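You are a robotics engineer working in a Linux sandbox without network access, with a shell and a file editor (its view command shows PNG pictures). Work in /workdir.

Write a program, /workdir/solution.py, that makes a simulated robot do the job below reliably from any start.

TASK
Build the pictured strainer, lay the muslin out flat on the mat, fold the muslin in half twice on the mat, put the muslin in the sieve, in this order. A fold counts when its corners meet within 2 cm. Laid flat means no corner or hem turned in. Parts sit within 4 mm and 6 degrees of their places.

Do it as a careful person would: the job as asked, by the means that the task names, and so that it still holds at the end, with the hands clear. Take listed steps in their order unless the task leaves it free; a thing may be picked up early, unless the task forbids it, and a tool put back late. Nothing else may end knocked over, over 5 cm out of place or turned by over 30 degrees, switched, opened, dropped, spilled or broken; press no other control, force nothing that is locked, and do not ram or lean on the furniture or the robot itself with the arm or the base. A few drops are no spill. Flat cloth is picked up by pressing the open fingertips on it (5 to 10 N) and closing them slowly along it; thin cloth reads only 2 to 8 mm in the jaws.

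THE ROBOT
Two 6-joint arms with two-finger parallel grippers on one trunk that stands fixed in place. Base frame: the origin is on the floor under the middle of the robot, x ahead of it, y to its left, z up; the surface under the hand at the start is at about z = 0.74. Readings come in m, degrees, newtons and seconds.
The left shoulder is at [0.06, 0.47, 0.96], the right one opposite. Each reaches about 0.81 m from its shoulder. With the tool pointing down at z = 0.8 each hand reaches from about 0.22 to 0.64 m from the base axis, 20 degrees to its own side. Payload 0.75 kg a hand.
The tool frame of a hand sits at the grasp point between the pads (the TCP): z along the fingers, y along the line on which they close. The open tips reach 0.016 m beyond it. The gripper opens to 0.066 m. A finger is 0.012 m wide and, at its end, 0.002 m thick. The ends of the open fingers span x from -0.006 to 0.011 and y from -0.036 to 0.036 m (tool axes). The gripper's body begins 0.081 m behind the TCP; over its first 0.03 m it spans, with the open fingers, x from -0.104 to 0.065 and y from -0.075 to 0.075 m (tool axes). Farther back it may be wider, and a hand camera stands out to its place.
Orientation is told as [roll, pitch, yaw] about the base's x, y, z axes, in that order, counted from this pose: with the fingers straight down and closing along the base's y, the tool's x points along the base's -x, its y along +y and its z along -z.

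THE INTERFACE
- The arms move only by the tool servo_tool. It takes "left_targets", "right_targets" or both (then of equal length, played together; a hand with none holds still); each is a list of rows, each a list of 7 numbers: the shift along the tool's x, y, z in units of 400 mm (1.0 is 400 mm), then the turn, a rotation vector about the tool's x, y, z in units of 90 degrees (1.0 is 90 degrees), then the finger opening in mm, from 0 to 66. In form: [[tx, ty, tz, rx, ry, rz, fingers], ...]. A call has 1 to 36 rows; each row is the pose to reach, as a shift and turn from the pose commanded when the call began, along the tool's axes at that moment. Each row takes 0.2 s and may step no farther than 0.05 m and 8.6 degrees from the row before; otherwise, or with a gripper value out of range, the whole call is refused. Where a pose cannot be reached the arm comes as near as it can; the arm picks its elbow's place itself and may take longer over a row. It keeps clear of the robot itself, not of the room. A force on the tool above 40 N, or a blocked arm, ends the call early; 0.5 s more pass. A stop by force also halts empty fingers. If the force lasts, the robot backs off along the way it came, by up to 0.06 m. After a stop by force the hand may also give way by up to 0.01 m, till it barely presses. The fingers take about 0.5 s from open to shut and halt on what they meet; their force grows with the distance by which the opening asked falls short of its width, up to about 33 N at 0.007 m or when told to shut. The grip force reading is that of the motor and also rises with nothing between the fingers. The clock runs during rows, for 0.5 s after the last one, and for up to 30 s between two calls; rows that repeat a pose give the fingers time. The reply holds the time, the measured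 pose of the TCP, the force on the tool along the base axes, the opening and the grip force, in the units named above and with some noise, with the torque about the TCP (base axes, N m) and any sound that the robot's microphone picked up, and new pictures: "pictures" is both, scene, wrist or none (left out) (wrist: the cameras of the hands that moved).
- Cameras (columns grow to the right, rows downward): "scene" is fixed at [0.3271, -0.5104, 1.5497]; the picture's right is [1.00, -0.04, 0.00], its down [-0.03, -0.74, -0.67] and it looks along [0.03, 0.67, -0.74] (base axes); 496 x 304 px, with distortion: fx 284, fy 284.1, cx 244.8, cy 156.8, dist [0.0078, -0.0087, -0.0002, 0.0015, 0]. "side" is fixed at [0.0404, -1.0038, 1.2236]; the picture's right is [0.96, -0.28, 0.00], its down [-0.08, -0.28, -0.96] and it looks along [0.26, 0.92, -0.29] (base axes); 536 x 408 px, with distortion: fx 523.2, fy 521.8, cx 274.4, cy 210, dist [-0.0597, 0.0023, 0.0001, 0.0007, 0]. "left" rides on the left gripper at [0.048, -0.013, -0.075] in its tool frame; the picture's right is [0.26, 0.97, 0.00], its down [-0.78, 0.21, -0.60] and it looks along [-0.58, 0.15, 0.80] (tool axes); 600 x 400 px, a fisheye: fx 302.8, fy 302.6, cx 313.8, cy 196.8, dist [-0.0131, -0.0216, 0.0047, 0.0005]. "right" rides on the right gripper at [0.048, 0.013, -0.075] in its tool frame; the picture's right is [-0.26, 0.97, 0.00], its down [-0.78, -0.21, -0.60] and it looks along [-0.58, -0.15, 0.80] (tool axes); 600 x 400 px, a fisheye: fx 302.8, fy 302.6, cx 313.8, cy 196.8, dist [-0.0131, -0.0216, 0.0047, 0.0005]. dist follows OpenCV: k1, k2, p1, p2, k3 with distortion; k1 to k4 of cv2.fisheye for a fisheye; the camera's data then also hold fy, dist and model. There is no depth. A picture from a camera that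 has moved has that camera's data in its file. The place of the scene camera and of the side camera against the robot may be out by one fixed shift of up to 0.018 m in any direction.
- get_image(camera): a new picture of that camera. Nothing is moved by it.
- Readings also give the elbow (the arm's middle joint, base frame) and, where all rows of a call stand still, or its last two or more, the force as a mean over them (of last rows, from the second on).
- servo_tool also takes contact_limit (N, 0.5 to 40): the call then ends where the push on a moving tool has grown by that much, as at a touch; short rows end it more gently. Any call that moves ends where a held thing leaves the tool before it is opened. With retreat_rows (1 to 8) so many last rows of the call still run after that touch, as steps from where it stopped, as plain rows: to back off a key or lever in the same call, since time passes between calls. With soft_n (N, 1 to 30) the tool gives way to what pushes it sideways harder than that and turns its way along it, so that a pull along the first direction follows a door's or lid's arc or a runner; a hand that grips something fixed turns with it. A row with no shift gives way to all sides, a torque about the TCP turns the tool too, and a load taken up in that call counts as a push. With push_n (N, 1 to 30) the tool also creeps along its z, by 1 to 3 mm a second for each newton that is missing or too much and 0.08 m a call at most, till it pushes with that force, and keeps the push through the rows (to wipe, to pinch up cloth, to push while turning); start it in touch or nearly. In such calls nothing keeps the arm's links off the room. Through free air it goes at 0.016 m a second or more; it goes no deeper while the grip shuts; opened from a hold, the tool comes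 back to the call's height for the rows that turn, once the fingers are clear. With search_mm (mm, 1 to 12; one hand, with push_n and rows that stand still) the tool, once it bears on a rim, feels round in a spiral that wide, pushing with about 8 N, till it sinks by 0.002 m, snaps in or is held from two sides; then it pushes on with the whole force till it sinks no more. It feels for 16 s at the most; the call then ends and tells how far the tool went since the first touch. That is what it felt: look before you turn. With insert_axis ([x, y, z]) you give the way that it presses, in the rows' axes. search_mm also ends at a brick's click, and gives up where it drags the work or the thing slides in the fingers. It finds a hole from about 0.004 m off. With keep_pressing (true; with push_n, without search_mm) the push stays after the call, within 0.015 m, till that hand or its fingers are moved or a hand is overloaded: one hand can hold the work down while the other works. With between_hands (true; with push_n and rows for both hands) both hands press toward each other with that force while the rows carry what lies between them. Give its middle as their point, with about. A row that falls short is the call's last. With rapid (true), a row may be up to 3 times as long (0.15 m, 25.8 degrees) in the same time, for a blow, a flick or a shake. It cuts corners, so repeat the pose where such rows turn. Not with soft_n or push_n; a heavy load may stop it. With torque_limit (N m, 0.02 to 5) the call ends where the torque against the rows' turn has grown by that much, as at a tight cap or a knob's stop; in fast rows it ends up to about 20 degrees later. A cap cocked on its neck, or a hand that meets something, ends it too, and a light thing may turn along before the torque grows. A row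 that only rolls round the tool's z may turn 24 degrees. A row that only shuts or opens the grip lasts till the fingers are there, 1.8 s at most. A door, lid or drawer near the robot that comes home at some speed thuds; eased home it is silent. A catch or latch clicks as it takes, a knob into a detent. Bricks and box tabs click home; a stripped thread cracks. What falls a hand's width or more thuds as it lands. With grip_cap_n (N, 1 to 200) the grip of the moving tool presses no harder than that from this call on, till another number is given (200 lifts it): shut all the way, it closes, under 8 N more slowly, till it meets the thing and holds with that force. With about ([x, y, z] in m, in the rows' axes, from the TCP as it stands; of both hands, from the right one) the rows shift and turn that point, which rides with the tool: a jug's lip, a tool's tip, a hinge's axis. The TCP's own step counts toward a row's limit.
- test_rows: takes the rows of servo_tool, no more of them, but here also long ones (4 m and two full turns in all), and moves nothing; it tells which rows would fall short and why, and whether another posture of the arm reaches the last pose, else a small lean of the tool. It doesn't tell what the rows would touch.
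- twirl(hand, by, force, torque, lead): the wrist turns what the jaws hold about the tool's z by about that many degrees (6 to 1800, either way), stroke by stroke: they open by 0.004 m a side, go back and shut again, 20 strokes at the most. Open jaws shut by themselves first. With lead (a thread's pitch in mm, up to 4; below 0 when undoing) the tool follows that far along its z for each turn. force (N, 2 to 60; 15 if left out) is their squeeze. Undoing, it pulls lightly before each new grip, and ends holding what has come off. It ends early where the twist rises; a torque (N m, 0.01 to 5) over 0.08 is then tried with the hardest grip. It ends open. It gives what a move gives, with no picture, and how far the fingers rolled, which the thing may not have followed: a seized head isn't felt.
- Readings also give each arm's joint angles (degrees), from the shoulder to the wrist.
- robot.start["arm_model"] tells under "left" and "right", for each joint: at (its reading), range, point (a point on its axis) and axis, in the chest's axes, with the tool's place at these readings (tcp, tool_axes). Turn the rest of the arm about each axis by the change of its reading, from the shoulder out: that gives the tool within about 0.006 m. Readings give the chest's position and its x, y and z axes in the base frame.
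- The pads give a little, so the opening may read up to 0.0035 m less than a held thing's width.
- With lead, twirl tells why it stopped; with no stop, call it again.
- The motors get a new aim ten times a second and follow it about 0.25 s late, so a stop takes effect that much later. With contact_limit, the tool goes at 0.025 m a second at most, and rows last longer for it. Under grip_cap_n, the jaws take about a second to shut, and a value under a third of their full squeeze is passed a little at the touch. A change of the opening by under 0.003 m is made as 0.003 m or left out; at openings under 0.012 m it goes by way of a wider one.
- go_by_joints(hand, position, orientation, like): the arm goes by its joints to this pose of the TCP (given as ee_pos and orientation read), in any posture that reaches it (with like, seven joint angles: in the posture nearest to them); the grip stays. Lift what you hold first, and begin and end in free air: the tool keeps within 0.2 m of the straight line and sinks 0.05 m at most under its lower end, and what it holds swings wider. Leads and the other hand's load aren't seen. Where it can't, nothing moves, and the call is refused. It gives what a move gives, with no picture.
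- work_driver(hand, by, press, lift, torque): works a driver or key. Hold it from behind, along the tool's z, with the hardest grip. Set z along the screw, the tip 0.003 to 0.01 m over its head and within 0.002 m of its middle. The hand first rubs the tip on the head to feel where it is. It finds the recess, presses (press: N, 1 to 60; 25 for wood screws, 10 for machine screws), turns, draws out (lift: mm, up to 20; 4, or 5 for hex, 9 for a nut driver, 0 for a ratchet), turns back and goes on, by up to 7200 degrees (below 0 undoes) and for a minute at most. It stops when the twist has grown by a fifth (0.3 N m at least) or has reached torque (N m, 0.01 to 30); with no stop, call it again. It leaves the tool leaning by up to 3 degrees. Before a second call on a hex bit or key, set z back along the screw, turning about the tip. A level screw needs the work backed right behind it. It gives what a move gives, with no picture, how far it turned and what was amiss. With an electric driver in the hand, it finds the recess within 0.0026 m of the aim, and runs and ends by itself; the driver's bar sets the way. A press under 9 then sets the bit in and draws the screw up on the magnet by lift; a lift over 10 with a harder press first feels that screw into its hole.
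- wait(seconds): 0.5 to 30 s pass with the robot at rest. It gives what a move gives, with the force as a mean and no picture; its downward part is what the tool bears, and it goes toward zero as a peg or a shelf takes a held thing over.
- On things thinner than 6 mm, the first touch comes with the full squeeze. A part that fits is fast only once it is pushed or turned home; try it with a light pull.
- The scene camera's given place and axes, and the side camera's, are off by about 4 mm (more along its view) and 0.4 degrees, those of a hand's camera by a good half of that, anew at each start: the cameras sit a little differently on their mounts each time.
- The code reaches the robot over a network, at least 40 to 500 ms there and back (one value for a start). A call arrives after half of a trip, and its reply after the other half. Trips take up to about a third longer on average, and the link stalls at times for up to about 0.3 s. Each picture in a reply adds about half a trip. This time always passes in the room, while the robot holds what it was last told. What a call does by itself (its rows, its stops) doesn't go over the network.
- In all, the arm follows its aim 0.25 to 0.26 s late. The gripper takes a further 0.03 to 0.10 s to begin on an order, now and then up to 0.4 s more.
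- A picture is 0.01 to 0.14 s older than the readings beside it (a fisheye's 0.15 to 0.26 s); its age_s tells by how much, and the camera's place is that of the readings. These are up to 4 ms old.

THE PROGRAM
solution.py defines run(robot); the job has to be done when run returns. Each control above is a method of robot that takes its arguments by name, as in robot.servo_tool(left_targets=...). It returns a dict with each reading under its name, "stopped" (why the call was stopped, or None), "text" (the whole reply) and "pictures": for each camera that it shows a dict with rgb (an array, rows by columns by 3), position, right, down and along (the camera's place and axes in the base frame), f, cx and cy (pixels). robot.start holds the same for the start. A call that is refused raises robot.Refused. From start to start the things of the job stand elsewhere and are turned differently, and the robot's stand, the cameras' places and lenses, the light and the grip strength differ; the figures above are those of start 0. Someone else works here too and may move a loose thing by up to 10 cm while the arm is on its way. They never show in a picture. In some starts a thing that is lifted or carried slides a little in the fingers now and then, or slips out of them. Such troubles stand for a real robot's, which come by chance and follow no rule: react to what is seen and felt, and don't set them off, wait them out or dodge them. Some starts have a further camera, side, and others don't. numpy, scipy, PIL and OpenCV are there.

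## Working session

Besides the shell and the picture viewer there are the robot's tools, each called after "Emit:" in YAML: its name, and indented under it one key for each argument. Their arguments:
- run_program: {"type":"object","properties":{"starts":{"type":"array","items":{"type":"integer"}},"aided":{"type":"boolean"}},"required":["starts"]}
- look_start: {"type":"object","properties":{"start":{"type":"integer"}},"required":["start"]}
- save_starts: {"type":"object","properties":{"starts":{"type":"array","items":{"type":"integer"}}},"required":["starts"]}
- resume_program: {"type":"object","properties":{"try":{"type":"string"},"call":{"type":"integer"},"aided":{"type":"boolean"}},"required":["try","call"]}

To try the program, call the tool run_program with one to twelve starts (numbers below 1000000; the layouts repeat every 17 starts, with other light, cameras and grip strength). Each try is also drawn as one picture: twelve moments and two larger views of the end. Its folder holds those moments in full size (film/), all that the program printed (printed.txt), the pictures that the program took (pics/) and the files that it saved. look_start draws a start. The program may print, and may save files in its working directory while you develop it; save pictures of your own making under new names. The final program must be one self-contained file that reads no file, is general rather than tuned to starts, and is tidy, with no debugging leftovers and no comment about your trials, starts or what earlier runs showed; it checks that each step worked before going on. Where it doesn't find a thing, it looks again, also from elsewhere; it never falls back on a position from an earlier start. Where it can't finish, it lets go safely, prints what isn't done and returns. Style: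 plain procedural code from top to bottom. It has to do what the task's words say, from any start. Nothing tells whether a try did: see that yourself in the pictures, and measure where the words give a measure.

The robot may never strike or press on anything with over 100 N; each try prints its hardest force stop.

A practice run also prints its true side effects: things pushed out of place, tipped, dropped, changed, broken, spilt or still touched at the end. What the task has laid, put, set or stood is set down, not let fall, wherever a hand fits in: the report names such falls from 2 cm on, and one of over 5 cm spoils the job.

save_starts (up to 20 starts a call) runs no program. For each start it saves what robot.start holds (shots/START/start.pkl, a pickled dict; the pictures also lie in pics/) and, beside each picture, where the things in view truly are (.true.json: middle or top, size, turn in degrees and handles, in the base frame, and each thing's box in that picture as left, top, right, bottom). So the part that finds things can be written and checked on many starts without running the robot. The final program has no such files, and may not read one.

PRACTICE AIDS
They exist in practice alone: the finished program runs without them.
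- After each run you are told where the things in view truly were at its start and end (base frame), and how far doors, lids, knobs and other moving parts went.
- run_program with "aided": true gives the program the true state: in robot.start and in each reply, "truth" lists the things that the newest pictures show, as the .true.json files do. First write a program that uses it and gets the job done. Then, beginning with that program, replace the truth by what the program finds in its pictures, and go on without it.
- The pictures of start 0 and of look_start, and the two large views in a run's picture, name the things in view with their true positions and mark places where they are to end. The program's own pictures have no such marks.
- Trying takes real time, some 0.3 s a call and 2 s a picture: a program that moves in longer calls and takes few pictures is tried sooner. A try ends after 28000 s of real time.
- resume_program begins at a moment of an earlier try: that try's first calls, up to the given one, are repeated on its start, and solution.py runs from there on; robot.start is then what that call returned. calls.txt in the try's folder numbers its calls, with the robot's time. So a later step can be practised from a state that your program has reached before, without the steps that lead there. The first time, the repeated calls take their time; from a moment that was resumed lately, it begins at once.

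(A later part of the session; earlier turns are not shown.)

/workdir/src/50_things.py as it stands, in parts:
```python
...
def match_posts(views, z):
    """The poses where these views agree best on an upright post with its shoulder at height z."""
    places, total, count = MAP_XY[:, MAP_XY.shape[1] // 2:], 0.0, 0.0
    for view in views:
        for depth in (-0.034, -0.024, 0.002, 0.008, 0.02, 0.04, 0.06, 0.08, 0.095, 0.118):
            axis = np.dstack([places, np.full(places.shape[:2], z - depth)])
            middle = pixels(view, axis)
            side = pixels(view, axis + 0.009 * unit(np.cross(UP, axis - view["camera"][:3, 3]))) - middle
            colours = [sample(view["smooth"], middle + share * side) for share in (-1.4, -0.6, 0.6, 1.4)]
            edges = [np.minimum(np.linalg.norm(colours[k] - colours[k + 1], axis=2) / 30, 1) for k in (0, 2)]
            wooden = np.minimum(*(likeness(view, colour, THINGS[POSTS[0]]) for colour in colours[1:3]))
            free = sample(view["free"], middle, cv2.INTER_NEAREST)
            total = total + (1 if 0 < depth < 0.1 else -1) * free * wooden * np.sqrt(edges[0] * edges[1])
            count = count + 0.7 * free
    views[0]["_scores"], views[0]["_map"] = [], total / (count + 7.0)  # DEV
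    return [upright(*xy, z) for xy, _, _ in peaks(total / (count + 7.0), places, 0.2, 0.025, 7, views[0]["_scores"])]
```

```bash
cd /workdir && sed -i 's/(1 if 0 < depth < 0.1 else -1) \* free/(1.0 if 0 < depth < 0.1 else -1.0) * free/' src/50_things.py && python3 q4.py
```

```text
(5, 10) [([0.512, 0.657], 0.6), ([0.563, 0.651], 0.59), ([0.567, 0.695], 0.59), ([0.485, 0.651], 0.52), ([0.512, 0.701], 0.51), ([0.372, 0.45], 0.46), ([0.474, 0.626], 0.44)] 1.1
(5, 11) [([0.573, 0.698], 0.59), ([0.512, 0.654], 0.57), ([0.513, 0.701], 0.57), ([0.555, 0.65], 0.54), ([0.372, 0.45], 0.46), ([0.465, 0.627], 0.42), ([0.476, 0.503], 0.41)] 1.1
(10, 11, 12) [([0.575, 0.701], 0.65), ([0.509, 0.657], 0.62), ([0.569, 0.651], 0.57), ([0.513, 0.701], 0.53), ([0.531, 0.645], 0.48), ([0.533, 0.62], 0.43), ([0.539, 0.675], 0.42)] 1.5
(5, 9, 10) [([0.567, 0.695], 0.68), ([0.512, 0.657], 0.66), ([0.563, 0.651], 0.63), ([0.515, 0.701], 0.58), ([0.486, 0.653], 0.52), ([0.461, 0.627], 0.5), ([0.372, 0.45], 0.5)] 1.5
(10,) [([0.512, 0.657], 0.49), ([0.479, 0.654], 0.47), ([0.578, 0.702], 0.46), ([0.567, 0.653], 0.46), ([0.476, 0.555], 0.43), ([0.552, 0.684], 0.42), ([0.527, 0.621], 0.42)] 0.6
(11,) [([0.546, 0.636], 0.48), ([0.512, 0.651], 0.46), ([0.527, 0.57], 0.46), ([0.57, 0.666], 0.44), ([0.572, 0.695], 0.43), ([0.516, 0.687], 0.42), ([0.476, 0.503], 0.41)] 0.5
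[[0.517, 0.702, 0.81], [0.513, 0.657, 0.81], [0.577, 0.697, 0.81], [0.573, 0.653, 0.81]]
observe p left True 89 0.89 0.4 [0.5246 0.6601 0.86   0.    ]
observe p left True 81 0.8 0.4 [0.5246 0.6601 0.8599 0.0025]
observe p left True 94 0.94 0.8 [0.5248 0.6602 0.8598 0.0013]
(5, 10, 11) [0.512 0.654] [0.5132 0.6561] [(True, 89, 0.89), (True, 81, 0.8), (True, 94, 0.94)]
observe p left True 96 0.94 0.6 [0.587  0.7017 0.86   0.    ]
observe p left True 56 0.67 0.0 [0.587  0.7017 0.86   0.    ]
observe p left True 98 0.96 1.7 [ 0.5873  0.7018  0.8598 -0.    ]
(5, 10, 11) [0.573 0.696] [0.5758 0.6977] [(True, 96, 0.94), (True, 56, 0.67), (True, 98, 0.96)]
observe p left True 81 0.81 0.1 [ 0.5837  0.6573  0.86   -0.    ]
observe p left True 95 0.95 0.2 [ 0.5835  0.6572  0.86   -0.    ]
observe p left True 97 0.97 1.4 [ 0.5838  0.6573  0.8599 -0.    ]
(5, 10, 11) [0.572 0.653] [0.5723 0.6532] [(True, 81, 0.81), (True, 95, 0.95), (True, 97, 0.97)]
observe p left True 93 0.93 0.7 [0.527  0.7064 0.86   0.    ]
observe p left True 29 0.97 0.1 [ 0.5271  0.7064  0.86   -0.    ]
observe p left True 58 0.57 1.0 [ 0.5274  0.7065  0.8598 -0.0001]
(5, 10, 11) [0.513 0.701] [0.5158 0.7024] [(True, 93, 0.93), (True, 29, 0.97), (True, 58, 0.57)]
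observe p left False 36 0.36 -1 [0.4965 0.6585 0.86   0.    ]
observe p left True 49 0.61 6.1 [0.5039 0.664  0.8601 0.    ]
observe p left False 48 0.47 -1 [0.5039 0.664  0.8601 0.    ]
(5, 10, 11) [0.485 0.654] [0.4924 0.6599] [(np.False_, 36, 0.36), (True, 49, 0.61), (np.False_, 48, 0.47)]
observe p left False 21 0.41 -1 [0.384  0.4545 0.86   0.    ]
observe p left False 0 0.0 -1 [0.384  0.4545 0.86   0.    ]
observe p left False 0 0.0 -1 [0.384  0.4545 0.86   0.    ]
(5, 10, 11) [0.372 0.45 ] [0.3725 0.4504] [(np.False_, 21, 0.41), (False, 0, 0.0), (False, 0, 0.0)]
observe p left False 43 0.43 -1 [0.558 0.654 0.86  0.   ]
observe p left False 44 0.44 -1 [0.558 0.654 0.86  0.   ]
observe p left True 63 0.62 0.4 [0.56   0.6545 0.86   0.    ]
(5, 10, 11) [0.546 0.65 ] [0.5485 0.6504] [(np.False_, 43, 0.43), (np.False_, 44, 0.44), (True, 63, 0.62)]
observe p left True 96 0.94 0.5 [0.5875 0.7016 0.8599 0.    ]
observe p left True 99 0.97 0.6 [0.5879 0.7018 0.8599 0.    ]
observe p left True 55 0.65 0.3 [0.5877 0.7017 0.8599 0.    ]
(5, 9, 10) [0.578 0.698] [0.5762 0.6976] [(True, 96, 0.94), (True, 99, 0.97), (True, 55, 0.65)]
observe p left True 89 0.89 0.2 [0.5243 0.661  0.86   0.    ]
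observe p left True 89 0.89 0.5 [ 0.5246  0.6611  0.86   -0.    ]
observe p left True 81 0.8 0.6 [0.5245 0.6611 0.8599 0.0019]
(5, 9, 10) [0.512 0.656] [0.513 0.657] [(True, 89, 0.89), (True, 89, 0.89), (True, 81, 0.8)]
observe p left True 83 0.83 0.2 [ 0.584   0.6563  0.86   -0.    ]
observe p left True 87 0.85 0.7 [ 0.5844  0.6565  0.86   -0.    ]
observe p left True 95 0.95 0.5 [0.5842 0.6564 0.86   0.    ]
(5, 9, 10) [0.572 0.651] [0.5727 0.6523] [(True, 83, 0.83), (True, 87, 0.85), (True, 95, 0.95)]
observe p left True 93 0.93 0.4 [ 0.5273  0.706   0.86   -0.    ]
observe p left True 91 0.89 1.1 [ 0.5278  0.7063  0.86   -0.    ]
observe p left True 29 0.97 0.3 [0.5277 0.7062 0.86   0.    ]
(5, 9, 10) [0.515 0.701] [0.5162 0.7021] [(True, 93, 0.93), (True, 91, 0.89), (True, 29, 0.97)]
observe p left False 36 0.36 -1 [0.498 0.657 0.86  0.   ]
observe p left False 33 0.33 -1 [0.498 0.657 0.86  0.   ]
observe p left True 48 0.58 5.7 [0.5058 0.6618 0.8601 0.    ]
(5, 9, 10) [0.486 0.653] [0.4943 0.6577] [(np.False_, 36, 0.36), (np.False_, 33, 0.33), (True, 48, 0.58)]
observe p left False 21 0.41 -1 [0.384  0.4545 0.86   0.    ]
observe p left False 26 0.25 -1 [0.384  0.4545 0.86   0.    ]
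observe p left False 0 0.0 -1 [0.384  0.4545 0.86   0.    ]
(5, 9, 10) [0.372 0.45 ] [0.3725 0.4504] [(np.False_, 21, 0.41), (np.False_, 26, 0.25), (False, 0, 0.0)]
observe p left False 41 0.4 -1 [0.4725 0.6315 0.86   0.    ]
observe p left False 28 0.37 -1 [0.4725 0.6315 0.86   0.    ]
observe p left False 27 0.27 -1 [0.4725 0.6315 0.86   0.    ]
(5, 9, 10) [0.461 0.627] [0.461  0.6274] [(np.False_, 41, 0.4), (np.False_, 28, 0.37), (np.False_, 27, 0.27)]
observe p left True 56 0.67 0.0 [0.5867 0.7022 0.86   0.    ]
observe p left True 86 0.86 1.3 [ 0.5871  0.7025  0.8599 -0.    ]
(10, 12) [0.575 0.698] [0.5756 0.6984] [(True, 56, 0.67), (True, 86, 0.86)]
observe p left True 81 0.8 2.7 [0.5247 0.659  0.86   0.0004]
observe p left True 83 0.86 1.7 [ 0.525   0.6593  0.8598 -0.0001]
(10, 12) [0.509 0.651] [0.5134 0.6552] [(True, 81, 0.8), (True, 83, 0.86)]
observe p left True 94 0.94 1.1 [0.5836 0.6559 0.86   0.    ]
observe p left False 15 0.45 -1 [0.5836 0.6559 0.86   0.    ]
(10, 12) [0.569 0.65 ] [0.5721 0.6518] [(True, 94, 0.94), (np.False_, 15, 0.45)]
observe p left False 35 0.36 -1 [0.5535 0.678  0.86   0.    ]
observe p left False 43 0.43 -1 [0.5535 0.678  0.86   0.    ]
(10, 12) [0.542 0.674] [0.542  0.6739] [(np.False_, 35, 0.36), (np.False_, 43, 0.43)]
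observe p left False 35 0.35 -1 [0.534  0.6315 0.86   0.    ]
observe p left False 32 0.32 -1 [0.534  0.6315 0.86   0.    ]
(10, 12) [0.522 0.627] [0.5225 0.6274] [(np.False_, 35, 0.35), (np.False_, 32, 0.32)]
observe p left True 29 0.97 0.0 [ 0.527   0.7067  0.86   -0.    ]
observe p left True 81 0.79 2.0 [0.5271 0.7071 0.8599 0.    ]
(10, 12) [0.515 0.702] [0.5156 0.703 ] [(True, 29, 0.97), (True, 81, 0.79)]
observe p left False 40 0.45 -1 [0.4935 0.6585 0.86   0.    ]
observe p left False 20 0.2 -1 [0.4935 0.6585 0.86   0.    ]
(10, 12) [0.482 0.654] [0.482  0.6544] [(np.False_, 40, 0.45), (np.False_, 20, 0.2)]
```

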